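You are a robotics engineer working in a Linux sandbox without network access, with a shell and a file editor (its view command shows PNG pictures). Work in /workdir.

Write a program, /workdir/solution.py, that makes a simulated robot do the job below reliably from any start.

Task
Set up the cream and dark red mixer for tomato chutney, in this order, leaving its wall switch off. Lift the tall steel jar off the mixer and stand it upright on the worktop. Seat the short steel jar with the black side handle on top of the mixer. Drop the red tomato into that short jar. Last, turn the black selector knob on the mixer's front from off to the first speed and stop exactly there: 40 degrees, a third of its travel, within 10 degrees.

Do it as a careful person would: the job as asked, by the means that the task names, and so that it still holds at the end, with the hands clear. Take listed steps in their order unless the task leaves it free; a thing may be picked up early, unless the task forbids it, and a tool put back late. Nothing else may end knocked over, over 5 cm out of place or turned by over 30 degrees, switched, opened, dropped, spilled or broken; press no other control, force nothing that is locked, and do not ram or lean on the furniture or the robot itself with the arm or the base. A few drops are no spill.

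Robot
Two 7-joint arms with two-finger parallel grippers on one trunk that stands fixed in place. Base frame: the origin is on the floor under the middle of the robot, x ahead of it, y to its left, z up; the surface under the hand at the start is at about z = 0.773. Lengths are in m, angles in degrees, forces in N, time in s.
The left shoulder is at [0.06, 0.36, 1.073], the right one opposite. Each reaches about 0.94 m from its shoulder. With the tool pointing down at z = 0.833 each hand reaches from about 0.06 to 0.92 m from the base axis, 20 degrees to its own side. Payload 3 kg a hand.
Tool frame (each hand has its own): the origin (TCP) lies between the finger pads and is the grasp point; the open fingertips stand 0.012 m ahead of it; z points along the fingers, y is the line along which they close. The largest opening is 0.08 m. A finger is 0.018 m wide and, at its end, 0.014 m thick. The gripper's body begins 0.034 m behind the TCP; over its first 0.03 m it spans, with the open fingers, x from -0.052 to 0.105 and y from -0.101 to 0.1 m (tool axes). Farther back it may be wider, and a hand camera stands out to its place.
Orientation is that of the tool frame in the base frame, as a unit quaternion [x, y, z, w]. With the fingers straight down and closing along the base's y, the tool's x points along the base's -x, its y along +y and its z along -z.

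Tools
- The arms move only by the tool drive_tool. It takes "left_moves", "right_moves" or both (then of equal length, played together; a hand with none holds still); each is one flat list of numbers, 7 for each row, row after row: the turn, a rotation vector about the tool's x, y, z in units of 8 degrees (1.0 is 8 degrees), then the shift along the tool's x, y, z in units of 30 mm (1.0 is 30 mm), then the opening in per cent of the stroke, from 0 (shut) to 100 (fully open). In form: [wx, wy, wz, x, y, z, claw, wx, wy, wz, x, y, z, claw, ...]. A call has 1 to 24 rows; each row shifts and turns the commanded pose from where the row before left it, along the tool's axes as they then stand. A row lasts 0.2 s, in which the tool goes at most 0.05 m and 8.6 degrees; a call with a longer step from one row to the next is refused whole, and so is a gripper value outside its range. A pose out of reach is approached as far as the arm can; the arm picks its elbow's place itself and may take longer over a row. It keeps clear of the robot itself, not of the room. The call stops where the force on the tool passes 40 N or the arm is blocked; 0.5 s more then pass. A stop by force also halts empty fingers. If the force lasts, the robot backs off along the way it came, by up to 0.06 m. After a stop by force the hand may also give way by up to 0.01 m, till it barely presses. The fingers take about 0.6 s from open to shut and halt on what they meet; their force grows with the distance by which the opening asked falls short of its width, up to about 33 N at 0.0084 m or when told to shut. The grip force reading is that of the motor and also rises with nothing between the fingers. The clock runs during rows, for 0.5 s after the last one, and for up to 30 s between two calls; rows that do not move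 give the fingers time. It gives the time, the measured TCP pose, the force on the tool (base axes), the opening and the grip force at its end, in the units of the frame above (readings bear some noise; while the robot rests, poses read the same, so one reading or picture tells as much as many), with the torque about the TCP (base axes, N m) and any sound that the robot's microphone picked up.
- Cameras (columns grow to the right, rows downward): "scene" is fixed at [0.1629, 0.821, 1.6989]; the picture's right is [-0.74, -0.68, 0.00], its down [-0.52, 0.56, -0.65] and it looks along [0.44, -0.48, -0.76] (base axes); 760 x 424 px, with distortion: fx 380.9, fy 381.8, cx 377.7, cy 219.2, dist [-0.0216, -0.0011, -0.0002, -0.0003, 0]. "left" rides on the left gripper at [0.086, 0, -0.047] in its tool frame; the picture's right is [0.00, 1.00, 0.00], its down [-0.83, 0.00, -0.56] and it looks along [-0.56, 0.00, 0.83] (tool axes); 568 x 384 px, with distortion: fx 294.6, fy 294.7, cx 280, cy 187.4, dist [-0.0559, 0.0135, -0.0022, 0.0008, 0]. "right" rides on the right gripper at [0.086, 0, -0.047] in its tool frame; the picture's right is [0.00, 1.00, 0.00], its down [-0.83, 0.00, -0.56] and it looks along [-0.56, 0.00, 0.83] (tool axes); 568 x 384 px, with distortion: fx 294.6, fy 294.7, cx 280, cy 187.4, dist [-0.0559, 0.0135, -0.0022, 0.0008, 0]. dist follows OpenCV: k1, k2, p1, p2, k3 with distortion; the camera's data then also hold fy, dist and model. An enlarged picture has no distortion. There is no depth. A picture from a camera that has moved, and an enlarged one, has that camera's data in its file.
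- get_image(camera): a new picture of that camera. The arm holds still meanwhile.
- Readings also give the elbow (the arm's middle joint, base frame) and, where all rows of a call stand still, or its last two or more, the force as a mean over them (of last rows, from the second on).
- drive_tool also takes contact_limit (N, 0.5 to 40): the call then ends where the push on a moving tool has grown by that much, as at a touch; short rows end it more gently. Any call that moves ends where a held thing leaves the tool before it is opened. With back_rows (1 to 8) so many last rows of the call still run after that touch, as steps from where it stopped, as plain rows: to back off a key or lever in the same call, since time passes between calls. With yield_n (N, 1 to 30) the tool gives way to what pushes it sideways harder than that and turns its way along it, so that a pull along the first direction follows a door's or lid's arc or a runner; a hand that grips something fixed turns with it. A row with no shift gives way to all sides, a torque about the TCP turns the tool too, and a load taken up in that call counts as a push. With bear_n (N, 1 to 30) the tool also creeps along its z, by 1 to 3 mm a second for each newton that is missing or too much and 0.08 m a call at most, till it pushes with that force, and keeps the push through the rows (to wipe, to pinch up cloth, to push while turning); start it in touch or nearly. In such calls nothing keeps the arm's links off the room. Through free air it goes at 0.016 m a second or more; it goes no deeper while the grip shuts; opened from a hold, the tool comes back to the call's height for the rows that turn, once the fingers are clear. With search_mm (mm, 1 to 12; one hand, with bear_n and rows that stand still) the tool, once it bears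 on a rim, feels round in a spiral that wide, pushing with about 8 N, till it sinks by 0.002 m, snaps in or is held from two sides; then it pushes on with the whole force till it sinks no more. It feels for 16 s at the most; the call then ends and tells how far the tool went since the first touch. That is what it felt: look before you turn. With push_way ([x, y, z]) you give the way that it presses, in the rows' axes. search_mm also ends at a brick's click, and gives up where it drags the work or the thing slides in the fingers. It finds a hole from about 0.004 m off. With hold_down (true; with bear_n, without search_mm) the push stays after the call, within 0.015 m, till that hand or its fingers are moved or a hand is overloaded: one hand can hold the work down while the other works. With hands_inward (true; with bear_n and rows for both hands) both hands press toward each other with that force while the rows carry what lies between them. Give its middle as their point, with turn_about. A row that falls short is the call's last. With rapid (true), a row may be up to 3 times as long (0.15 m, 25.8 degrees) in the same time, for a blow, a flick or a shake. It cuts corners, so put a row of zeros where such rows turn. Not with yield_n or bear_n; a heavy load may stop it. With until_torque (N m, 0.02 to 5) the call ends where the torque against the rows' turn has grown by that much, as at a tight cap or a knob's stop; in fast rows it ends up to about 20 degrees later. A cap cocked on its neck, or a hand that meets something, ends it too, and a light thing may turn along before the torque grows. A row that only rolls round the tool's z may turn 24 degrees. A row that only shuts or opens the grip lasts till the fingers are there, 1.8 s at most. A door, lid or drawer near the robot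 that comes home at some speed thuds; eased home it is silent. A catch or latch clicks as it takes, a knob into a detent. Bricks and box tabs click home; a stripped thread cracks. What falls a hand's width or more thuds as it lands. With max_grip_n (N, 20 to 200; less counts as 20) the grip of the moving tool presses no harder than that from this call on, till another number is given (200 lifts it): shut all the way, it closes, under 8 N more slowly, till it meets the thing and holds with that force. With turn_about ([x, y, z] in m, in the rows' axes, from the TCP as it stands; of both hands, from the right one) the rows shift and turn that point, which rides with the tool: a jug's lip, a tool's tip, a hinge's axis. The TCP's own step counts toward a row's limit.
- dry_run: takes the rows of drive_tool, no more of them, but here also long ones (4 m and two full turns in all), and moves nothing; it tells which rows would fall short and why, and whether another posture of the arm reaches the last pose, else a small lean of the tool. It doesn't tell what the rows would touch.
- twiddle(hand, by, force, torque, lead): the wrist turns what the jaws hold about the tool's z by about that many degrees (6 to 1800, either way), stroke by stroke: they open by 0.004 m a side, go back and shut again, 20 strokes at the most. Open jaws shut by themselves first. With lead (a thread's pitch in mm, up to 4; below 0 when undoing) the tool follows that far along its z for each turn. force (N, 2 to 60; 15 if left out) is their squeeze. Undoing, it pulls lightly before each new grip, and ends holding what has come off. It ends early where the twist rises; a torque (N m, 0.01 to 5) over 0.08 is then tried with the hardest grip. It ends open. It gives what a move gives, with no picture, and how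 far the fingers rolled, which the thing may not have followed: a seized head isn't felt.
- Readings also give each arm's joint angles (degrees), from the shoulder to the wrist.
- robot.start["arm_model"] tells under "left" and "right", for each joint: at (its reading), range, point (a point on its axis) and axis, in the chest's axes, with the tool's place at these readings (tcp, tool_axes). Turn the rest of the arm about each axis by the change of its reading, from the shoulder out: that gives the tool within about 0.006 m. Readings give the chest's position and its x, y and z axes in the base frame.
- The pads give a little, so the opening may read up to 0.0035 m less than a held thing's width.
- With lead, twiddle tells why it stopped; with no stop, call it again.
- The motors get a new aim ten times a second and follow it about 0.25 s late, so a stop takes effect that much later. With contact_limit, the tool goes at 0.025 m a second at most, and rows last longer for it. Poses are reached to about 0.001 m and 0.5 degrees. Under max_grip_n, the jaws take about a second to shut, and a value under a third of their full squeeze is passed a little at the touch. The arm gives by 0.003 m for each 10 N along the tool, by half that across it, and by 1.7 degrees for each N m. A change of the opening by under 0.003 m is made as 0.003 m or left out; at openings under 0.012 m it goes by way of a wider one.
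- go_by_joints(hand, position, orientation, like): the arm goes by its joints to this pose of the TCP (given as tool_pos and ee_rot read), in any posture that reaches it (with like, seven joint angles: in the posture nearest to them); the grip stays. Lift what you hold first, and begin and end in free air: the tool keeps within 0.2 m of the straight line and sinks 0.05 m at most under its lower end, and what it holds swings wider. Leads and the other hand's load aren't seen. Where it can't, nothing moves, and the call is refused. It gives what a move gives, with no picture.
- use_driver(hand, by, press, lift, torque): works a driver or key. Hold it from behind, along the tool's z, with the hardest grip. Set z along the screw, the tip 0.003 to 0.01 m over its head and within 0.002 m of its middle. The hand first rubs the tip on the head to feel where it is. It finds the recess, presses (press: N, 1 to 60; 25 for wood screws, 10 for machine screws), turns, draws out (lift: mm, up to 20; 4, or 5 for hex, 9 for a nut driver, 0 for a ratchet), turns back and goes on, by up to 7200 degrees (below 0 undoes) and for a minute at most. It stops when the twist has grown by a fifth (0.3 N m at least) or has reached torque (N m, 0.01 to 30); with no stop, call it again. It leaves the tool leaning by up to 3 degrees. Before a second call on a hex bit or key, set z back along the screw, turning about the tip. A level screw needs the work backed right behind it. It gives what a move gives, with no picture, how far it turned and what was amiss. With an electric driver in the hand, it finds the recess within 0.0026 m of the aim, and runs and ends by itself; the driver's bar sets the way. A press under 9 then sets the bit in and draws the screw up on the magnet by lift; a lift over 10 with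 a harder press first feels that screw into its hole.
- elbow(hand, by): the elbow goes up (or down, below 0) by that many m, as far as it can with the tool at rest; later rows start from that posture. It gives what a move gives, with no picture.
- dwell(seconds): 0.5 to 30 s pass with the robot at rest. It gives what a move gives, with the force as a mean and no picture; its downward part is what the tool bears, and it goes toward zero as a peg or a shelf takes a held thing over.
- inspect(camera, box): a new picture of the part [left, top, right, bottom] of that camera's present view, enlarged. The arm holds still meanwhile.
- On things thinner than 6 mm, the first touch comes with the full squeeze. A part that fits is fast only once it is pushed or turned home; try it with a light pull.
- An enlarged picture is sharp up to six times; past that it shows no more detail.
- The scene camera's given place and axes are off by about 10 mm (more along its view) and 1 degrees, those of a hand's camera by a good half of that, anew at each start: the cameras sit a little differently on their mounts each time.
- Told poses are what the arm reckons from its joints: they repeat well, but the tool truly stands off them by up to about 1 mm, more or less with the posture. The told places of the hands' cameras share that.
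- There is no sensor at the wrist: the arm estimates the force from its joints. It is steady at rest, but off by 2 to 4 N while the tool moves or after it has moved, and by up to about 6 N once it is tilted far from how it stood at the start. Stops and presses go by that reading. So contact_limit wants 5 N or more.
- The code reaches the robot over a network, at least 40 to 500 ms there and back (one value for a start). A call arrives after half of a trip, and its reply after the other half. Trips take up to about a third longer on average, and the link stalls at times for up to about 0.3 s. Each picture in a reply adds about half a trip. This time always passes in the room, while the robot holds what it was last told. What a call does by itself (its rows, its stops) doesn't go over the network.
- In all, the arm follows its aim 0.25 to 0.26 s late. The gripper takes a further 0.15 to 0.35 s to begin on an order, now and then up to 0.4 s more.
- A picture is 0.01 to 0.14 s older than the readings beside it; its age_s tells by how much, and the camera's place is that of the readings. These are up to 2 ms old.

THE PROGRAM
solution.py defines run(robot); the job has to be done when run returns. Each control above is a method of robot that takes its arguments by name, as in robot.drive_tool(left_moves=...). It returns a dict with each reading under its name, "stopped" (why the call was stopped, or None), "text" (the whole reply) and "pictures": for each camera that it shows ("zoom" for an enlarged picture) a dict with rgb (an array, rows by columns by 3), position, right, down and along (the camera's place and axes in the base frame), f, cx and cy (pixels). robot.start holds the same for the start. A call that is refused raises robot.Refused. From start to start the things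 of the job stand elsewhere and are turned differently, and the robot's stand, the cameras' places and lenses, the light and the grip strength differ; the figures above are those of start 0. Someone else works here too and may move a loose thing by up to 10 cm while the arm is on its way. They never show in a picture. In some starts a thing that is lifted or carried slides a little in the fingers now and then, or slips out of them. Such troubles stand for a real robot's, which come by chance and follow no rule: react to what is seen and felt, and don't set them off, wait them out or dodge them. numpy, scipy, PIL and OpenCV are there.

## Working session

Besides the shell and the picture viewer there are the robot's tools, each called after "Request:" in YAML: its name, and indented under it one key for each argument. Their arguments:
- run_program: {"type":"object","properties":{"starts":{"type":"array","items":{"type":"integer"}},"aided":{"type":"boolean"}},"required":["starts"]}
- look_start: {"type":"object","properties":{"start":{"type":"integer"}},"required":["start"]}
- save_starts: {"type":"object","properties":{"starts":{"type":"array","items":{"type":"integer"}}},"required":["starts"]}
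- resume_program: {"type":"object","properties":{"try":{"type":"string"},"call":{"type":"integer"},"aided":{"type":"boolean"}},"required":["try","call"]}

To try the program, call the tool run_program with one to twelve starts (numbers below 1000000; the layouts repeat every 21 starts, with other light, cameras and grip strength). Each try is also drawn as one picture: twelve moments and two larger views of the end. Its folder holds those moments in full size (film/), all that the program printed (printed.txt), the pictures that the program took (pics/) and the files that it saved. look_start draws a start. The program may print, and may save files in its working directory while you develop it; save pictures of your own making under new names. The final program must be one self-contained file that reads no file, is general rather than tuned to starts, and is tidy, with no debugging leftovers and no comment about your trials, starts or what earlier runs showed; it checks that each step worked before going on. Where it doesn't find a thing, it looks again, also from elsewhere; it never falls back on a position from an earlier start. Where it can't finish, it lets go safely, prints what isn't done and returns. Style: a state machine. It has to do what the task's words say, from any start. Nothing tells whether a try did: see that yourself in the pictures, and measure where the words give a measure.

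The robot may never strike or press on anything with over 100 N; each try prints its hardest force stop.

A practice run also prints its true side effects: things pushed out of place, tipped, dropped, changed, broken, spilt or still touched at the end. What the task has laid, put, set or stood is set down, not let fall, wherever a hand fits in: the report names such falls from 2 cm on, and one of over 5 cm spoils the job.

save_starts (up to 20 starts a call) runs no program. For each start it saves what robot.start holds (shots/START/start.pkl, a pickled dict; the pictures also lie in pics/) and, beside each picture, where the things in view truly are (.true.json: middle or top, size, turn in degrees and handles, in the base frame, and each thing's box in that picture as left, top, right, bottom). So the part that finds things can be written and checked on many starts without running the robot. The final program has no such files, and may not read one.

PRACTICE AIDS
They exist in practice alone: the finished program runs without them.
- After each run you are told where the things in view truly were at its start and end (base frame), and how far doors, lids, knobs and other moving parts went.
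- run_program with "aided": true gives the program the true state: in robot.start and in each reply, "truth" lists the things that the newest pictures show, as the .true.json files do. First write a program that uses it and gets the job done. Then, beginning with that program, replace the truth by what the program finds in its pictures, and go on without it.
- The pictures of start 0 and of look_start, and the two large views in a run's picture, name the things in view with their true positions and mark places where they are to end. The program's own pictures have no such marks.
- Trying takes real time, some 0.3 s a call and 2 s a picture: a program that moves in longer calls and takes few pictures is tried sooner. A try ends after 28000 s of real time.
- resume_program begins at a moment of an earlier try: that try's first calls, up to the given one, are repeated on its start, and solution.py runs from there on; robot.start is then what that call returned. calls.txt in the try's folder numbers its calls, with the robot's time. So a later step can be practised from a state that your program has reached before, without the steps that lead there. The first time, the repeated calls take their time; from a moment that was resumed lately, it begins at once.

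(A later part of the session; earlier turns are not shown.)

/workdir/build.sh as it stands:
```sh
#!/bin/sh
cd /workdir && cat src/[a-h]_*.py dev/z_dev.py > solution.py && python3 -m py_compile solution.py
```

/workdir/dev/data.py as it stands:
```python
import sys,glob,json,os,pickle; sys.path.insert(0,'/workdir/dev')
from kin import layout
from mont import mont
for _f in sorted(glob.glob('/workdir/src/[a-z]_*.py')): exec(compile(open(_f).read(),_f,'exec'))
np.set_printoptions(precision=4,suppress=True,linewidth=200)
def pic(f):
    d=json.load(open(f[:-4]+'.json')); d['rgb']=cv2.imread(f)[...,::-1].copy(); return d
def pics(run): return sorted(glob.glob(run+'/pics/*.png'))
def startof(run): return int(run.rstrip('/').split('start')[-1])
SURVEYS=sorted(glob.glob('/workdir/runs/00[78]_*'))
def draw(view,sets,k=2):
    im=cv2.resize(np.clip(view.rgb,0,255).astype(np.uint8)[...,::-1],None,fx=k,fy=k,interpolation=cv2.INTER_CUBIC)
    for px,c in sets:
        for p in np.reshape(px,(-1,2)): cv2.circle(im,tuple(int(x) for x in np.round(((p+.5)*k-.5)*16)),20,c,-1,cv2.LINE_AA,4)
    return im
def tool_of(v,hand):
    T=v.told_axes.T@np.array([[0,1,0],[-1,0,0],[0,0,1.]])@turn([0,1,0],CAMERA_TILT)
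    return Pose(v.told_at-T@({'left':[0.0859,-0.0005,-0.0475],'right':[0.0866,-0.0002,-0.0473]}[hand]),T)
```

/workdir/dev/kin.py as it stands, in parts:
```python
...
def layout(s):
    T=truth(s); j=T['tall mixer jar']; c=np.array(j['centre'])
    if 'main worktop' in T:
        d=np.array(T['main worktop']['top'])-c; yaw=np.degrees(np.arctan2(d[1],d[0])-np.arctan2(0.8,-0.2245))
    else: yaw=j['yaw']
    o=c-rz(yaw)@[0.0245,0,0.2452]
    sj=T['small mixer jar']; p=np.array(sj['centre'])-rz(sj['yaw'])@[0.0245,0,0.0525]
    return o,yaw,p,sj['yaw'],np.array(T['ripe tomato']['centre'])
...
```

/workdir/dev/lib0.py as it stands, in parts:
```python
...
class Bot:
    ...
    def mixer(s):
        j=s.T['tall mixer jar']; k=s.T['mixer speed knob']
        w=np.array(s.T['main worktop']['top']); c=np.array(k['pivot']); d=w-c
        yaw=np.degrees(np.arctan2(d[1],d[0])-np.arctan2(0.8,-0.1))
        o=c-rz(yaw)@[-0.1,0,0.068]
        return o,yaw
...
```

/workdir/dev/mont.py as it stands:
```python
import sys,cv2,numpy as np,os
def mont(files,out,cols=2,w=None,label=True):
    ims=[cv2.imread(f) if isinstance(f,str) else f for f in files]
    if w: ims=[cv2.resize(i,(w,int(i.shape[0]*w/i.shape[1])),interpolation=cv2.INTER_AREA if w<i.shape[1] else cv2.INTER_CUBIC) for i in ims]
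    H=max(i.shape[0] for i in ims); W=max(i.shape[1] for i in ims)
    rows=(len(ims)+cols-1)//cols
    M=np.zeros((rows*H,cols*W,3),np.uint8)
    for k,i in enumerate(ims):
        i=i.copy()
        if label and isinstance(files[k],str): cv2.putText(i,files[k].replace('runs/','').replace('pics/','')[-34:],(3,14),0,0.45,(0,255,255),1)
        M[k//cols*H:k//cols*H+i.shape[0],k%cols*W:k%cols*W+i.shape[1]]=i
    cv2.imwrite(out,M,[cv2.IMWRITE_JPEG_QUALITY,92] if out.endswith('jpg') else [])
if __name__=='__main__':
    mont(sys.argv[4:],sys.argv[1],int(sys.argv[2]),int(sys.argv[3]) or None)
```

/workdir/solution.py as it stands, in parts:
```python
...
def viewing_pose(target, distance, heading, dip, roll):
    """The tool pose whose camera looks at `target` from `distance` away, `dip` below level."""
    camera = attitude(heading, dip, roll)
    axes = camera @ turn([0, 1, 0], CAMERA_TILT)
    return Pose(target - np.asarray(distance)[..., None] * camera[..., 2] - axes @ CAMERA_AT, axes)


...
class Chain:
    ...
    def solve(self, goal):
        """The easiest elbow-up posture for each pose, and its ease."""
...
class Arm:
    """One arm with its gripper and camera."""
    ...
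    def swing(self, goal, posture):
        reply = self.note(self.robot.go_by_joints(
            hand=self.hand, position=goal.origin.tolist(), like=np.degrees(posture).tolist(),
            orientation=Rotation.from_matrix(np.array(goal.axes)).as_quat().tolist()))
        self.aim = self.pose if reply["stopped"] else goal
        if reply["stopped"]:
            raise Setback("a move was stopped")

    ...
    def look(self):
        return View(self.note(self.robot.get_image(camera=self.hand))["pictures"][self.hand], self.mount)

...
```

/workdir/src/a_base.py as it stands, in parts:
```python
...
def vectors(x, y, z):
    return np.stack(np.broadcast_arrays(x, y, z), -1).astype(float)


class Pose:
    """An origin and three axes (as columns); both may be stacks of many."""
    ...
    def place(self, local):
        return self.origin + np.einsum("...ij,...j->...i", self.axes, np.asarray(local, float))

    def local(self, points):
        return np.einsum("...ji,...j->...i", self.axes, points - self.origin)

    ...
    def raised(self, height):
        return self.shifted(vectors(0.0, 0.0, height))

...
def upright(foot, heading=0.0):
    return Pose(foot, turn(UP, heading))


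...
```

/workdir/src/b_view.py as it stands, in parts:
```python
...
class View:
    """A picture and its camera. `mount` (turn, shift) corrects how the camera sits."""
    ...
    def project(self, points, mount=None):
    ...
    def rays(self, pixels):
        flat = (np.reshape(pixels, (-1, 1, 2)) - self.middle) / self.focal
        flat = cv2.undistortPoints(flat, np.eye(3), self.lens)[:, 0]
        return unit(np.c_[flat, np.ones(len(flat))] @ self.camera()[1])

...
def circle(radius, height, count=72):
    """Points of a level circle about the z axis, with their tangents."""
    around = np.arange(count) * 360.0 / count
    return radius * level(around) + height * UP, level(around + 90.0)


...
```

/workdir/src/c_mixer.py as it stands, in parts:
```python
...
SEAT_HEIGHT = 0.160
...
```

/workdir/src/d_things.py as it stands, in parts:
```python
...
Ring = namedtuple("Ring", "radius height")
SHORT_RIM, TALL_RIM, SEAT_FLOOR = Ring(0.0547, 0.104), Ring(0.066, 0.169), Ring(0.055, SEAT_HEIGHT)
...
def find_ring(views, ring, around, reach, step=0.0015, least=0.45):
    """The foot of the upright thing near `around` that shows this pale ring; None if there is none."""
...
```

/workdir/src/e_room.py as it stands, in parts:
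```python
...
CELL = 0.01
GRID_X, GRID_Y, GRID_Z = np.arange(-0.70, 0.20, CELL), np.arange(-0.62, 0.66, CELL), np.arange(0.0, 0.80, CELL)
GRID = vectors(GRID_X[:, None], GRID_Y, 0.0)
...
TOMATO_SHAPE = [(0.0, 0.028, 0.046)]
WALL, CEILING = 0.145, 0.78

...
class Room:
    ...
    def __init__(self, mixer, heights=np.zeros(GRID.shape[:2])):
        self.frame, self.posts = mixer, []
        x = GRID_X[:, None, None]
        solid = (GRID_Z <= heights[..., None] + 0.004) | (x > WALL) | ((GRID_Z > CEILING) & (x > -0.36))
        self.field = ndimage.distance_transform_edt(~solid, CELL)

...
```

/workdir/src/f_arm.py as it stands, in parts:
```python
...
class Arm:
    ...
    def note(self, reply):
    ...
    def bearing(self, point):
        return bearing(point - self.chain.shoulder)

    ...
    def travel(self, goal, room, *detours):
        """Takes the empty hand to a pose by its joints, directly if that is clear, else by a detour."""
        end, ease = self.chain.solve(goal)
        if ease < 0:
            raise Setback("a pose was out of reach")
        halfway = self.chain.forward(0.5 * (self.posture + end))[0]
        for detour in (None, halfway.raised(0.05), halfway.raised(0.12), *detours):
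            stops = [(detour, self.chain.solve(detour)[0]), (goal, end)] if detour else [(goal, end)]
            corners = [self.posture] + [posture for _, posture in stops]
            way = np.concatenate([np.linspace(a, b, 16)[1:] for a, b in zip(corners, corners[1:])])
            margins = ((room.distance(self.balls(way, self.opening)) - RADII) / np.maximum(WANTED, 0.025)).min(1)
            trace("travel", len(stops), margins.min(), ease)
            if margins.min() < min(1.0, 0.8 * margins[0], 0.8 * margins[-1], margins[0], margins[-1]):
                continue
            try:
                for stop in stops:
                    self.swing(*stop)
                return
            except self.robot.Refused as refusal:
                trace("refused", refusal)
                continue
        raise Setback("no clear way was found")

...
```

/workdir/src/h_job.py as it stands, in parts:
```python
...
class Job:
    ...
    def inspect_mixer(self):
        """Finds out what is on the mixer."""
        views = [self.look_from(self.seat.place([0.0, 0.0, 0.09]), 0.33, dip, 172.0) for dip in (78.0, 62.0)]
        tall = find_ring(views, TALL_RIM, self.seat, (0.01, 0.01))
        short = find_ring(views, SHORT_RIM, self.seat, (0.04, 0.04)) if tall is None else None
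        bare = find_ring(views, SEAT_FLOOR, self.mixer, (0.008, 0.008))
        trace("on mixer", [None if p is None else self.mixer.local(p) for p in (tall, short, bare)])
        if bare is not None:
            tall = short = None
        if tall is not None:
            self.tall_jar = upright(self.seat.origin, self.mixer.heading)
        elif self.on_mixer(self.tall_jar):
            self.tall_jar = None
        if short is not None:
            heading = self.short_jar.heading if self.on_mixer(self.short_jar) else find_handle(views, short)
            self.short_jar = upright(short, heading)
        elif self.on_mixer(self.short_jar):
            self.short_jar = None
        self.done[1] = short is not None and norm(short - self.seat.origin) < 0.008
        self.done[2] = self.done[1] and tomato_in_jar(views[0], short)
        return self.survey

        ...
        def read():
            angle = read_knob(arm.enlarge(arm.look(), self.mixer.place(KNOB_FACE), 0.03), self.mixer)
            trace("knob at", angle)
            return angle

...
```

Request:
run_program:
  starts: [1]
  aided: true

```text
start 1: the program ran to its end; ended at 0 s after 0 calls; force stops 0; side effects: none; picture: runs/019_start1/film.png
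truly, at the start (base frame, m): tall mixer jar middle [0.841, -0.077, 1.015], turned -3.0 degrees; main worktop top [0.663, 0.735, 0.77], turned -3.0 degrees; small mixer jar middle [0.481, 0.034, 0.822], turned 24.0 degrees; mixer jar seat top [0.817, -0.075, 0.929], turned -3.0 degrees; ripe tomato middle [0.407, -0.101, 0.788], turned 14.0 degrees; mixer speed knob middle [0.705, -0.069, 0.837], turned to 0.0 degrees (shut 0.0, open 120.0); tall mixer jar lid middle [0.817, -0.075, 1.121], turned -3.0 degrees; pressure cooker lid middle [0.541, -0.407, 1.065], turned 147.0 degrees; pressure cooker middle [0.551, -0.413, 0.967], turned 147.0 degrees; puri press lid middle [0.661, 0.407, 0.893], turned to 110.0 degrees (shut 0.0, open 110.0); mixer grinder middle [0.817, -0.075, 0.86], turned -93.0 degrees; kadhi ladle middle [0.965, 0.357, 1.244], turned -93.0 degrees
truly, at the end (base frame, m): tall mixer jar middle [0.841, -0.077, 1.015], turned -3.0 degrees; main worktop top [0.663, 0.735, 0.77], turned -3.0 degrees; small mixer jar middle [0.481, 0.034, 0.822], turned 24.0 degrees; mixer jar seat top [0.817, -0.075, 0.929], turned -3.0 degrees; ripe tomato middle [0.407, -0.101, 0.788], turned 14.0 degrees; mixer speed knob middle [0.705, -0.069, 0.837], turned to 0.0 degrees (shut 0.0, open 120.0); tall mixer jar lid middle [0.817, -0.075, 1.121], turned -3.0 degrees; pressure cooker lid middle [0.541, -0.407, 1.065], turned 147.0 degrees; pressure cooker middle [0.551, -0.413, 0.967], turned 147.0 degrees; puri press lid middle [0.661, 0.407, 0.893], turned to 110.0 degrees (shut 0.0, open 110.0); mixer grinder middle [0.817, -0.075, 0.86], turned -93.0 degrees; kadhi ladle middle [0.965, 0.357, 1.244], turned -93.0 degrees
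truly, parts that move: mixer speed knob turns from 0 (shut) to 120 (open) degrees: 0 at the start, 0 to 0 on the way, 0 at the end; puri press lid turns from 0 (shut) to 110 (open) degrees: 110 at the start, 110 to 110 on the way, 110 at the end
Setback in calibrate: no clear way was found
Not done: stand the tall jar on the worktop
Not done: seat the short jar on the mixer
Not done: drop the tomato into the short jar
Not done: turn the knob to the first speed
```

```bash
cd /workdir && cat runs/019_start1/log.txt; ls runs/019_start1; grep -n "park\|observer\|0.22" runs/008_start22/*.py old/*.py | head
```

```text
STATE find_mixer
STATE calibrate
travel 1 -0.1112 47.4321
travel 2 -1.0123 47.4321
travel 2 -1.6 47.4321
travel 2 -1.5557 47.4321
travel 2 -0.7139 47.4321
travel 2 -0.7139 47.4321
travel 2 -0.7141 47.4321
SETBACK no clear way was found
STATE recover
film
film.png
log.txt
pics
printed.txt
rec.pkl
solution.py
runs/008_start22/solution.py:208:        d=np.array(T['main worktop']['top'])-c; yaw=np.degrees(np.arctan2(d[1],d[0])-np.arctan2(0.8,-0.2245))
runs/008_start22/solution.py:216:    cam=K[g].shoulder+[0.22,-side*0.08,0.3]; d=M(-0.3,0.1,0)-cam
old/d_things.py:7:RIM_RADIUS = 0.0522
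```

```bash
cd /workdir && sed -n 204,240p runs/008_start22/solution.py; ls runs/008_start22/film; python3 dev/mont.py /tmp/m.jpg 2 760 runs/008_start22/film/$(ls runs/008_start22/film | sed -n 3p) runs/008_start22/film/$(ls runs/008_start22/film | tail -1) shots/4/pics/000_scene.png shots/13/pics/000_scene.png
```

```text
def run(robot):
    b=Bot(robot); T=b.T
    j=T['tall mixer jar']; c=np.array(j['centre'])
    if 'main worktop' in T:
        d=np.array(T['main worktop']['top'])-c; yaw=np.degrees(np.arctan2(d[1],d[0])-np.arctan2(0.8,-0.2245))
    else: yaw=j['yaw']
    o=c-rz(yaw)@[0.0245,0,0.2452]; M=lambda *v:o+rz(yaw)@np.array(v)
    h,g=('left','right') if o[1]>-0.02 else ('right','left'); side=1 if h=='left' else -1
    K={x:Chain(robot.start,x) for x in (h,g)}
    def to(x,pose):
        q,e=K[x].solve(pose[0][None],pose[1][None])
        b.joints(x,*pose,like=np.degrees(q[0]))
    cam=K[g].shoulder+[0.22,-side*0.08,0.3]; d=M(-0.3,0.1,0)-cam
    to(g,viewing_pose(M(-0.3,0.1,0),norm(d),bearing(d),np.degrees(np.arcsin(-unit(d)[2])),0)); b.pic(g)
    B=bearing(o-K[h].shoulder)
    for v in [viewing_pose(M(-0.03,0,0.18),0.40,B,38,0),viewing_pose(M(-0.03,0,0.19),0.42,B,55,80*side),viewing_pose(M(-0.04,0,0.16),0.46,B,64,160*side)]:
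        to(h,v); c=b.pic(h); b.zoom(h,c,M(-0.05,0,0.12),0.10)
    for x,y in ((-0.25,-0.12),(-0.31,-0.05),(-0.25,0.03),(-0.31,0.11),(-0.25,0.18)):
        c=M(x,y,0); to(h,viewing_pose(c,0.62,bearing(c-K[h].shoulder),93,172*side)); b.pic(h)
Bot.show=lambda *a:None
00_0s.png
01_0s.png
02_5s.png
03_5s.png
04_11s.png
05_11s.png
06_17s.png
07_17s.png
08_23s.png
09_23s.png
10_23s.png
11_23s.png
```

View /tmp/m.jpg

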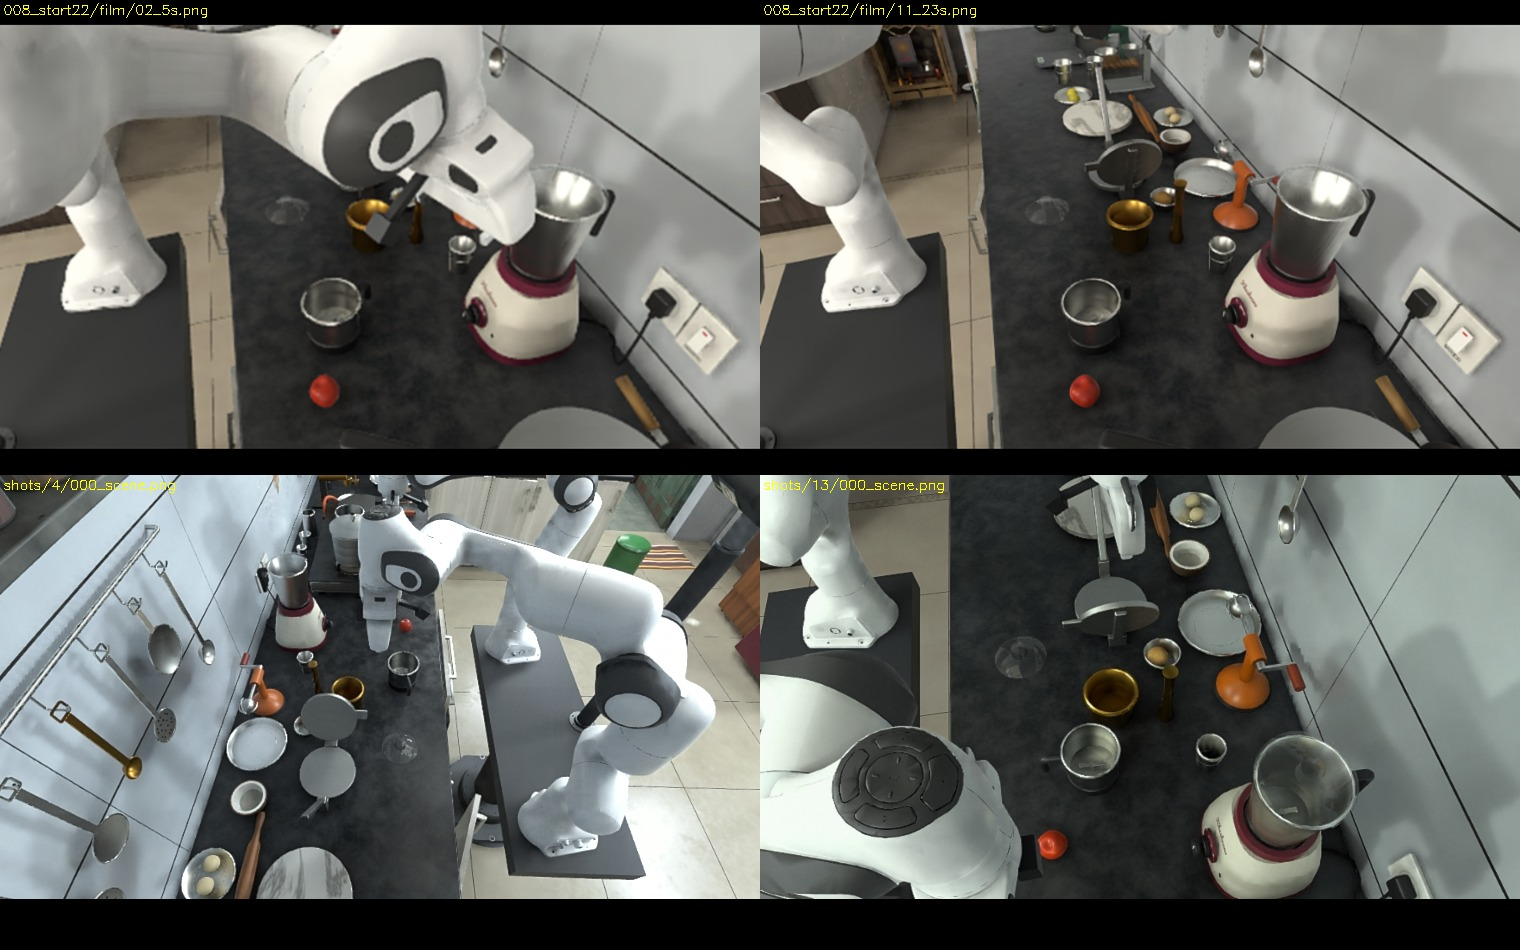

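```bash
cd /workdir && ./build.sh && cat >> solution.py <<'E'
def run(robot):
    L,R=Arm(robot,'left'),Arm(robot,'right')
    for a,cam,head in ((L,[.36,.42,1.5],-45),(R,[.36,-.42,1.5],45),(R,[.36,-.42,1.5],0),(L,[.30,.1,1.5],-70)):
        g=viewing_pose(np.array(cam),0.0,head,0.0,0.0); a.swing(g,a.chain.solve(g)[0]); a.look()
E
```

```text
(no output)
```

Request:
run_program:
  starts: [1]
  aided: true

```text
start 1: the program crashed; ended at 2 s after 2 calls; force stops 0; side effects: none; picture: runs/020_start1/film.png
truly, at the start (base frame, m): tall mixer jar middle [0.841, -0.077, 1.015], turned -3.0 degrees; main worktop top [0.663, 0.735, 0.77], turned -3.0 degrees; small mixer jar middle [0.481, 0.034, 0.822], turned 24.0 degrees; mixer jar seat top [0.817, -0.075, 0.929], turned -3.0 degrees; ripe tomato middle [0.407, -0.101, 0.788], turned 14.0 degrees; mixer speed knob middle [0.705, -0.069, 0.837], turned to 0.0 degrees (shut 0.0, open 120.0); tall mixer jar lid middle [0.817, -0.075, 1.121], turned -3.0 degrees; pressure cooker lid middle [0.541, -0.407, 1.065], turned 147.0 degrees; pressure cooker middle [0.551, -0.413, 0.967], turned 147.0 degrees; puri press lid middle [0.661, 0.407, 0.893], turned to 110.0 degrees (shut 0.0, open 110.0); mixer grinder middle [0.817, -0.075, 0.86], turned -93.0 degrees; kadhi ladle middle [0.965, 0.357, 1.244], turned -93.0 degrees
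truly, at the end (base frame, m): tall mixer jar middle [0.841, -0.077, 1.015], turned -3.0 degrees; main worktop top [0.663, 0.735, 0.77], turned -3.0 degrees; small mixer jar middle [0.481, 0.034, 0.822], turned 24.0 degrees; ripe tomato middle [0.407, -0.101, 0.788], turned 14.0 degrees; mixer speed knob middle [0.705, -0.069, 0.837], turned to 0.0 degrees (shut 0.0, open 120.0); tall mixer jar lid middle [0.817, -0.075, 1.121], turned -3.0 degrees; pressure cooker lid middle [0.541, -0.407, 1.065], turned 147.0 degrees; pressure cooker middle [0.551, -0.413, 0.967], turned 147.0 degrees; mixer grinder middle [0.817, -0.075, 0.86], turned -93.0 degrees
truly, parts that move: mixer speed knob turns from 0 (shut) to 120 (open) degrees: 0 at the start, 0 to 0 on the way, 0 at the end; puri press lid turns from 0 (shut) to 110 (open) degrees: 110 at the start, 110 to 110 on the way, 110 at the end
Traceback (most recent call last):
  File "solution.py", line 1317, in run
    g=viewing_pose(np.array(cam),0.0,head,0.0,0.0); a.swing(g,a.chain.solve(g)[0]); a.look()
                                                                                    ~~~~~~^^
  File "solution.py", line 830, in look
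    return View(self.note(self.robot.get_image(camera=self.hand))["pictures"][self.hand], self.mount)
                ~~~~~~~~~^^^^^^^^^^^^^^^^^^^^^^^^^^^^^^^^^^^^^^^^
  File "solution.py", line 731, in note
    self.pose = Pose(reading("tool_pos"), Rotation.from_quat(reading("ee_rot")).as_matrix())
                     ~~~~~~~^^^^^^^^^^^^
  File "solution.py", line 729, in reading
    return reply[self.hand + "_" + name]
           ~~~~~^^^^^^^^^^^^^^^^^^^^^^^^
KeyError: 'left_tool_pos'
```

```bash
cd /workdir && python3 - <<'E'
import sys; sys.path.insert(0,'dev')
from data import *
o,yaw,*_=layout(1); m=upright(o,yaw); ims=[]
for f in pics('runs/020_start1')[3:]:
    v=View(pic(f),np.zeros(6)); ys=np.arange(-.9,.9,.05)
    ims.append(draw(v,[(v.project(m.place(vectors(x,ys,z))),c) for x,z,c in ((.15,.78,(0,0,255)),(-.1,.78,(0,255,0)),(-.36,.78,(255,0,0)))],1.5))
mont(ims,'/tmp/m.jpg',2)
E
```

```text
(no output)
```

View /tmp/m.jpg

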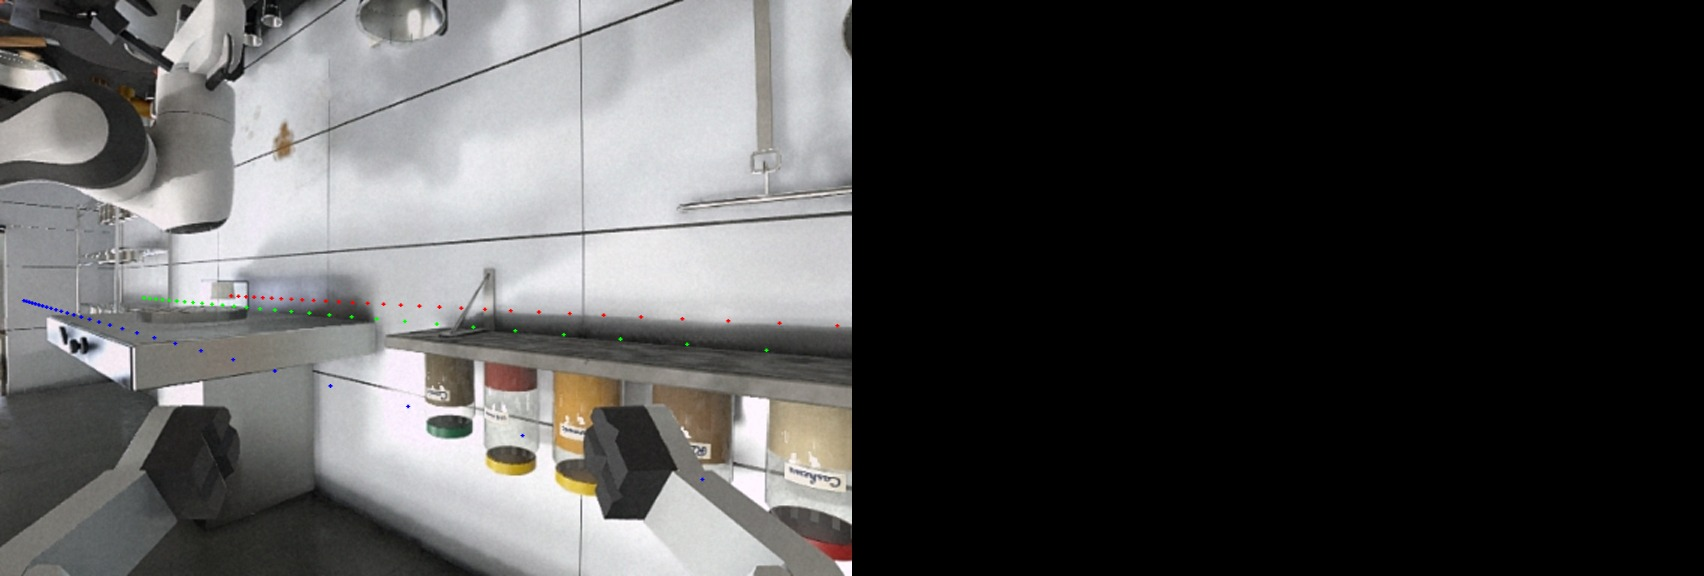

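```bash
cd /workdir && python3 - <<'E'
import sys; sys.path.insert(0,'dev')
from data import *
o,yaw,*_=layout(1); m=upright(o,yaw)
v=View(pic(pics('runs/020_start1')[3]),np.zeros(6)); c=m.local(v.at); print(c)
r=v.rays(np.array([[135,346],[375,323],[386,333]])/1.5)@m.axes
w=c+r[1]*(0.15-c[0])/r[1,0]; print(w, c+r[0]*(w[1]-c[1])/r[0,1], c+r[2]*(.82-c[2])/r[2,2])
p='src/e_room.py'; s=open(p).read()
s=s.replace("np.arange(0.0, 0.80, CELL)","np.arange(0.0, 0.83, CELL)")
s=s.replace("WALL, CEILING = 0.145, 0.78","WALL, HEADROOM = 0.145, 0.795")
s=s.replace('''        x = GRID_X[:, None, None]
        solid = (GRID_Z <= heights[..., None] + 0.004) | (x > WALL) | ((GRID_Z > CEILING) & (x > -0.36))
''','''        x, y = GRID[..., :1], GRID[..., 1:2]
        shelf, hood = x > -0.10, (x > -0.37) & (y < -0.2)
        solid = (GRID_Z <= heights[..., None] + 0.004) | (x > WALL) | ((GRID_Z > HEADROOM) & (shelf | hood))
''')
open(p,'w').write(s)
p='src/f_arm.py'; s=open(p).read()
s=s.replace('View(self.note(self.robot.get_image(camera=self.hand))["pictures"]','View(self.robot.get_image(camera=self.hand)["pictures"]')
s=s.replace("min(1.0, 0.8 * margins[0], 0.8 * margins[-1], margins[0], margins[-1])","min(1.0, margins[0] - 0.2, margins[-1] - 0.2)")
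open(p,'w').write(s)
E
./build.sh
```

```text
[-0.4856  0.4682  0.7305]
[ 0.15   -0.2242  0.8223] [-0.3017 -0.2242  0.823 ] [ 0.0299 -0.0662  0.82  ]
```

Request:
run_program:
  starts: [1]
  aided: true

```text
start 1: the program ran to its end; ended at 12 s after 12 calls; force stops 0; side effects: none; picture: runs/021_start1/film.png
truly, at the start (base frame, m): tall mixer jar middle [0.841, -0.077, 1.015], turned -3.0 degrees; main worktop top [0.663, 0.735, 0.77], turned -3.0 degrees; small mixer jar middle [0.481, 0.034, 0.822], turned 24.0 degrees; mixer jar seat top [0.817, -0.075, 0.929], turned -3.0 degrees; ripe tomato middle [0.407, -0.101, 0.788], turned 14.0 degrees; mixer speed knob middle [0.705, -0.069, 0.837], turned to 0.0 degrees (shut 0.0, open 120.0); tall mixer jar lid middle [0.817, -0.075, 1.121], turned -3.0 degrees; pressure cooker lid middle [0.541, -0.407, 1.065], turned 147.0 degrees; pressure cooker middle [0.551, -0.413, 0.967], turned 147.0 degrees; puri press lid middle [0.661, 0.407, 0.893], turned to 110.0 degrees (shut 0.0, open 110.0); mixer grinder middle [0.817, -0.075, 0.86], turned -93.0 degrees; kadhi ladle middle [0.965, 0.357, 1.244], turned -93.0 degrees
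truly, at the end (base frame, m): tall mixer jar middle [0.841, -0.077, 1.015], turned -3.0 degrees; main worktop top [0.663, 0.735, 0.77], turned -3.0 degrees; small mixer jar middle [0.481, 0.034, 0.822], turned 24.0 degrees; mixer jar seat top [0.817, -0.075, 0.929], turned -3.0 degrees; ripe tomato middle [0.407, -0.101, 0.788], turned 14.0 degrees; mixer speed knob middle [0.705, -0.069, 0.837], turned to 0.0 degrees (shut 0.0, open 120.0); tall mixer jar lid middle [0.817, -0.075, 1.121], turned -3.0 degrees; mixer grinder plug middle [0.967, -0.224, 0.944], turned -93.0 degrees; mixer grinder middle [0.817, -0.075, 0.86], turned -93.0 degrees; pressure cooker lid middle [0.541, -0.407, 1.065], turned 147.0 degrees; mixer wall switch middle [0.956, -0.304, 0.949], turned to -11.0 degrees (shut -11.0, open 11.0)
truly, parts that move: mixer speed knob turns from 0 (shut) to 120 (open) degrees: 0 at the start, 0 to 0 on the way, 0 at the end; puri press lid turns from 0 (shut) to 110 (open) degrees: 110 at the start, 110 to 110 on the way, 110 at the end; mixer wall switch turns from -11 (shut) to 11 (open) degrees: -11 at the start, -11 to -11 on the way, -11 at the end
Setback in inspect_mixer: a pose was out of reach
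Not done: stand the tall jar on the worktop
Not done: seat the short jar on the mixer
Not done: drop the tomato into the short jar
Not done: turn the knob to the first speed
```

```bash
cd /workdir && cut -c1-230 runs/021_start1/log.txt | grep -v "^travel 1\|go_by\|get_image \[\]" | head -150
```

```text
STATE find_mixer
STATE calibrate
  pic 1 inspect []
  pic 3 inspect []
  pic 5 inspect []
mixer [ 0.8171 -0.0754  0.769 ] -3.3741 3 2 [-0.0008 -0.0061 -0.002  -0.0004  0.0023 -0.002 ]
STATE inspect_mixer
  pic 6 get_image [('tall mixer jar', [0.841, -0.077, 1.015], -3.0, 0, None, [0.929, 1.1]), ('small mixer jar', [0.481, 0.034, 0.822], 24.0, 0, None, [0.769, 0.875]), ('ripe tomato', [0.407, -0.101, 0.788], 14.0, 22, None, [0.753,
SETBACK a pose was out of reach
STATE recover
```

```bash
cd /workdir && sed -i 's/WALL, HEADROOM = 0.145, 0.795/WALL, HEADROOM = 0.145, 0.815/; s/shelf, hood = x > -0.10, (x > -0.37)/shelf, hood = x > -0.05, (x > -0.33)/' src/e_room.py && python3 - <<'E'
import sys; sys.path.insert(0,'dev')
from data import *
for s in (1,2,4,9,12,15,20):
    st=pickle.load(open(f'/workdir/shots/{s}/start.pkl','rb')); o,yaw,sj,sy,tom=layout(s); m=upright(o,yaw)
    arm=Arm(SimpleNamespace(start=st),'left' if o[1]>0.0 else 'right'); P=m.place([0,0,.25]); out=[]
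    for dip,roll in ((85,172),(78,172),(70,172),(62,172),(55,90),(45,0)):
        q,e=arm.chain.solve(viewing_pose(P,.32,arm.bearing(P),dip,roll*arm.side)); out.append('%d:%s'%(e,np.degrees(q[3:6]).round()))
    print(s,*out)
E
```

```text
1 38:[90. -8. 38.] 24:[104. -12.  24.] 8:[116. -23.   9.] -2:[118. -72.  -2.] 58:[ 99. -50.  58.] 53:[81.  0. 74.]
2 36:[106.  -9.  36.] 23:[118. -12.  23.] 9:[129. -22.   9.] -3:[133. -67.  -3.] 59:[113. -50.  59.] 71:[98. -0. 71.]
4 40:[84. -8. 40.] 25:[ 99. -12.  26.] 10:[112. -22.  10.] -1:[116. -67.  -2.] 59:[ 94. -49.  59.] 47:[75. -0. 76.]
9 41:[83. -8. 42.] 27:[ 98. -11.  27.] 11:[111. -20.  11.] -1:[117. -59.  -1.] 60:[ 93. -49.  60.] 45:[73. -0. 78.]
12 41:[70. -7. 45.] 29:[ 88. -10.  29.] 12:[103. -19.  13.] 0:[109. -55.  -0.] 56:[ 83. -48.  61.] 29:[56.  0. 83.]
15 38:[66. -7. 47.] 30:[ 85. -10.  31.] 14:[100. -18.  14.] 0:[108. -50.   0.] 53:[ 80. -47.  62.] 22:[50.  0. 86.]
20 42:[74. -8. 44.] 28:[ 91. -11.  29.] 12:[106. -19.  13.] 0:[112. -55.  -0.] 59:[ 87. -48.  61.] 35:[62.  0. 81.]
```

```bash
cd /workdir && sed -i 's/0.33, dip, 172.0) for dip in (78.0, 62.0)/0.33, dip, 172.0) for dip in (86.0, 71.0)/' src/h_job.py && ./build.sh
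```

```text
(no output)
```

Request:
run_program:
  starts: [1]
  aided: true

```text
start 1: the program ran to its end; ended at 104 s after 64 calls; force stops 0; side effects: dry jar was dragged, not carried; picture: runs/022_start1/film.png
truly, at the start (base frame, m): tall mixer jar middle [0.841, -0.077, 1.015], turned -3.0 degrees; main worktop top [0.663, 0.735, 0.77], turned -3.0 degrees; small mixer jar middle [0.481, 0.034, 0.822], turned 24.0 degrees; mixer jar seat top [0.817, -0.075, 0.929], turned -3.0 degrees; ripe tomato middle [0.407, -0.101, 0.788], turned 14.0 degrees; mixer speed knob middle [0.705, -0.069, 0.837], turned to 0.0 degrees (shut 0.0, open 120.0); tall mixer jar lid middle [0.817, -0.075, 1.121], turned -3.0 degrees; pressure cooker lid middle [0.541, -0.407, 1.065], turned 147.0 degrees; pressure cooker middle [0.551, -0.413, 0.967], turned 147.0 degrees; puri press lid middle [0.661, 0.407, 0.893], turned to 110.0 degrees (shut 0.0, open 110.0); mixer grinder middle [0.817, -0.075, 0.86], turned -93.0 degrees; kadhi ladle middle [0.965, 0.357, 1.244], turned -93.0 degrees
truly, at the end (base frame, m): tall mixer jar middle [0.414, 0.283, 0.855], turned 38.0 degrees; main worktop top [0.663, 0.735, 0.77], turned -3.0 degrees; small mixer jar middle [0.542, -0.025, 0.822], turned 26.0 degrees; mixer jar seat top [0.817, -0.075, 0.929], turned -3.0 degrees; ripe tomato middle [0.407, -0.101, 0.788], turned 14.0 degrees; mixer speed knob middle [0.705, -0.069, 0.837], turned to 0.0 degrees (shut 0.0, open 120.0); top ladle drawer middle [0.434, -0.053, 0.615], slid to 0.0 (shut 0.0, open 0.43); tall mixer jar lid middle [0.395, 0.268, 0.961], turned 38.0 degrees; brass mortar middle [0.616, 0.267, 0.812], turned -3.0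 degrees; peppercorn cup middle [0.778, 0.107, 0.807], turned 2.0 degrees; brass pestle middle [0.724, 0.23, 0.857], turned -3.0 degrees; mixer coupler middle [0.817, -0.075, 0.934], turned to 0.0 degrees (shut 0.0, open 360.0); mixer grinder middle [0.817, -0.075, 0.86], turned -93.0 degrees
truly, parts that move: mixer speed knob turns from 0 (shut) to 120 (open) degrees: 0 at the start, 0 to 0 on the way, 0 at the end; puri press lid turns from 0 (shut) to 110 (open) degrees: 110 at the start, 110 to 110 on the way, 110 at the end; mixer wall switch turns from -11 (shut) to 11 (open) degrees: -11 at the start, -11 to -11 on the way, -11 at the end; mixer coupler turns from 0 (shut) to 360 (open) degrees: 0 at the start, 0 to 0 on the way, 0 at the end; top ladle drawer slides from 0 (shut) to 430 (open) mm: 0 at the start, 0 to 0 on the way, 0 at the end
Setback in take_short_jar: the short jar is no longer where it was
Not done: seat the short jar on the mixer
Not done: drop the tomato into the short jar
Not done: turn the knob to the first speed
```

```bash
cd /workdir && cut -c1-230 runs/022_start1/log.txt | grep -v "^travel 1\|go_by\|get_image \[\]" | head -150
```

```text
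STATE find_mixer
STATE calibrate
  pic 1 inspect []
  pic 3 inspect []
  pic 5 inspect []
mixer [ 0.8169 -0.0755  0.7692] -3.3139 3 2 [-0.0003 -0.0059 -0.001  -0.0002  0.0022 -0.002 ]
STATE inspect_mixer
  pic 6 get_image [('tall mixer jar', [0.841, -0.077, 1.015], -3.0, 0, None, [0.929, 1.1]), ('small mixer jar', [0.481, 0.034, 0.822], 24.0, 0, None, [0.769, 0.875]), ('ripe tomato', [0.407, -0.101, 0.788], 14.0, 22, None, [0.753,
  pic 7 get_image [('tall mixer jar', [0.841, -0.077, 1.015], -3.0, 0, None, [0.929, 1.1]), ('small mixer jar', [0.481, 0.034, 0.822], 24.0, 0, None, [0.769, 0.875]), ('ripe tomato', [0.407, -0.101, 0.788], 14.0, 22, None, [0.753,
ring 0.066 0.59
ring 0.055 0.22
on mixer [array([ 0.0004, -0.0002,  0.16  ]), None, None]
STATE survey
ring 0.0547 0.88
survey [False, False, False, False] [(array([0.  , 0.  , 0.16]), np.float64(-3.313914105374299)), (array([-0.3638,  0.0798,  0.    ]), np.float64(24.0)), (array([-0.4087, -0.0481,  0.    ]), np.float64(0.0))]
STATE take_tall_jar
plan stand the tall jar on the worktop 1440 -0.4616 25.1766 3.6173 [('grip', np.float64(65.0), np.float64(-89.0)), ('place', np.float64(65.0), np.float64(-48.0))]
  drive r t 45.2 [0.817, -0.0756, 1.1928] F [0.2, -0.7, 0.0] w 0.06 g 0.1 q [24, 38, -3, 52, -8, 66, -157] 
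  drive r t 49.6 [0.8169, -0.0753, 1.136] F [-0.1, -2.1, 1.1] w 0.06 g 0.0 q [24, 36, -3, 64, -9, 56, -155] 
  drive r t 51.2 [0.8169, -0.0753, 1.1361] F [-0.2, -2.3, 1.2] w 0.0333 g 38.0 q [24, 36, -3, 64, -9, 56, -155] 
  drive r t 53.5 [0.8174, -0.0759, 1.1926] F [0.6, -0.4, -7.4] w 0.0333 g 37.8 q [24, 39, -2, 52, -8, 66, -156] 
STATE stand_tall_jar
  drive r t 57.1 [0.6066, 0.0967, 1.1928] F [1.8, -3.2, -5.3] w 0.0333 g 38.4 q [35, 14, 8, 90, -13, 54, -153] 
  drive r t 60.7 [0.3966, 0.2698, 1.1926] F [0.6, -1.8, -5.2] w 0.0333 g 37.0 q [47, 15, 19, 89, -18, 54, -150] 
  drive r t 63.3 [0.3959, 0.2698, 1.0055] F [-0.9, -0.7, -5.4] w 0.0333 g 38.2 q [48, 24, 16, 104, -28, 32, -139] 
  drive r t 66.2 [0.3959, 0.2699, 0.9767] F [0.7, -2.3, -5.7] w 0.0333 g 38.4 q [50, 26, 13, 105, -29, 29, -138] ["stopped in row 11 (right hand): the force on the tool changed by as much as was asked; the commanded pose now lies 
  drive r t 67.0 [0.3962, 0.2702, 0.9797] F [0.7, -1.3, -7.7] w 0.0333 g 37.6 q [50, 26, 14, 105, -29, 29, -138] 
  drive r t 68.4 [0.3962, 0.2704, 0.977] F [0.1, -2.2, -4.1] w 0.0333 g 37.7 q [50, 26, 14, 105, -30, 29, -138] ["stopped in row 4 (right hand): the force on the tool changed by as much as was asked; the commanded pose now lies on
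  drive r t 69.2 [0.3963, 0.2691, 0.9771] F [0.5, -0.8, -5.5] w 0.0333 g 37.5 q [50, 26, 14, 105, -30, 29, -138] 
tall jar down 0.0012
  drive r t 70.7 [0.3964, 0.2695, 0.9781] F [1.0, -1.1, 0.3] w 0.0602 g 0.1 q [50, 26, 14, 105, -29, 29, -138] 
  drive r t 72.7 [0.3962, 0.2696, 1.0074] F [-0.3, -1.9, -1.6] w 0.0602 g 0.0 q [49, 24, 15, 104, -27, 32, -140] 
  drive r t 74.7 [0.3957, 0.2692, 1.1275] F [0.9, -0.5, -1.1] w 0.0602 g 0.1 q [46, 17, 20, 97, -20, 46, -147] 
STATE inspect_mixer
  drive r t 75.9 [0.3957, 0.2692, 1.1275] F [1.0, -0.5, -1.1] w 0.08 g 0.1 q [46, 17, 20, 97, -20, 46, -147] 
  pic 14 get_image [('tall mixer jar', [0.414, 0.283, 0.855], 38.0, 0, None, [0.769, 0.94]), ('small mixer jar', [0.481, 0.034, 0.822], 24.0, 0, None, [0.769, 0.875]), ('ripe tomato', [0.407, -0.101, 0.788], 14.0, 22, None, [0.753
  pic 15 get_image [('tall mixer jar', [0.414, 0.283, 0.855], 38.0, 0, None, [0.769, 0.94]), ('small mixer jar', [0.481, 0.034, 0.822], 24.0, 0, None, [0.769, 0.875]), ('ripe tomato', [0.407, -0.101, 0.788], 14.0, 22, None, [0.753
ring 0.066 0.16
ring 0.0547 0.2
ring 0.055 0.46
on mixer [None, None, array([0.0008, 0.005 , 0.    ])]
STATE survey
ring 0.066 0.58
ring 0.0547 0.89
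survey [True, False, False, False] [(array([-0.441 ,  0.3186,  0.    ]), np.float64(37.968477693839276)), (array([-0.3637,  0.0798,  0.    ]), np.float64(22.0)), (array([-0.4085, -0.048 ,  0.    ]), np.float64(0.0))]
STATE take_short_jar
plan seat the short jar on the mixer 2340 -0.1143 29.7641 3.3689 [('grip', np.float64(80.0), np.float64(-136.0)), ('place', np.float64(80.0), np.float64(-109.0))]
  drive r t 99.0 [0.4225, -0.0095, 1.1054] F [0.8, -0.6, -0.4] w 0.0296 g 0.0 q [44, -9, 3, 124, -11, 66, -82] 
  drive r t 102.0 [0.4227, -0.0103, 0.9654] F [0.2, 0.1, 0.0] w 0.0296 g 0.1 q [42, 1, 4, 134, -14, 46, -77] 
  pic 22 get_image [('small mixer jar', [0.481, 0.034, 0.822], 24.0, 0, None, [0.769, 0.875])]
ring 0.0547 0.83
short jar off by [ 0.0002 -0.0006  0.    ]
  drive r t 104.0 [0.4226, -0.0105, 0.895] F [-1.0, -0.2, 1.3] w 0.0296 g 0.1 q [42, 9, 4, 136, -18, 36, -73] 
  pic 23 get_image [('small mixer jar', [0.542, -0.025, 0.822], 26.0, 0, None, [0.769, 0.875])]
ring 0.0547 0.26
SETBACK the short jar is no longer where it was
STATE recover
```

```bash
cd /workdir && cat > dev/rec.py <<'E'
import builtins
LOG=[]
builtins.trace=lambda *a:LOG.append(a)
from data import *
def load(run):
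    run=run if run.startswith('/') else '/workdir/runs/'+run
    R=pickle.load(open(run+'/rec.pkl','rb')); P=pics(run)[3:]; assert len(P)==len(R),(len(P),len(R))
    out=[]
    for i,(r,f) in enumerate(zip(R,P)):
        r=SimpleNamespace(**r); r.i=i; r.file=f; r.run=os.path.basename(run); r.tool=Pose(*r.tool); r.T={t['name']:t for t in r.truth or []}
        r.mixer,_,r.tall,r.short,r.tomato=[None if t is None else Pose(*t) for t in r.things]
        r.plan=r.plan and SimpleNamespace(**{k:Pose(*v) for k,v in r.plan.items()})
        r.view=(lambda r=r:View(dict(r.cam,rgb=cv2.imread(r.file)[...,::-1].copy()),r.mount)); out.append(r)
    return out
def runs(pat): return [d for d in sorted(glob.glob('/workdir/runs/'+pat)) if os.path.exists(d+'/rec.pkl')]
E
python3 - <<'E'
import sys; sys.path.insert(0,'/workdir/dev')
from rec import *
R=load('022_start1'); V=[R[6].view(),R[7].view()]; seat=R[6].mixer.raised(SEAT_HEIGHT); S=[r.view() for r in R[16:22]]; t=R[22].tall
for h in (.165,.169,.173,.177):
    LOG.clear()
    for r in (.064,.065,.066,.067,.068,.069,.07): find_ring(V,Ring(r,h),seat,(.004,.004)); find_ring(S,Ring(r,h),t,(.01,.01))
    print(h,[l[2] for l in LOG[::2]],[l[2] for l in LOG[1::2]])
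ims=[draw(v,[(v.project(p.place(circle(*TALL_RIM)[0])),(0,0,255))],1) for v,p in ((V[0],seat),(V[1],seat),(S[0],t),(S[2],t),(S[4],t),(S[5],t))]+[cv2.imread(R[i].file) for i in (14,22,23)]
mont(ims,'/tmp/m.jpg',3)
E
```

```text
0.165 [0.12, 0.14, 0.31, 0.59, 0.68, 0.67, 0.63] [0.24, 0.3, 0.48, 0.61, 0.63, 0.6, 0.54]
0.169 [0.14, 0.32, 0.59, 0.67, 0.67, 0.63, 0.59] [0.25, 0.4, 0.58, 0.64, 0.64, 0.59, 0.53]
0.173 [0.25, 0.51, 0.65, 0.66, 0.63, 0.57, 0.5] [0.29, 0.48, 0.59, 0.64, 0.61, 0.56, 0.52]
0.177 [0.44, 0.62, 0.65, 0.61, 0.57, 0.5, 0.43] [0.33, 0.5, 0.59, 0.6, 0.58, 0.52, 0.49]
```

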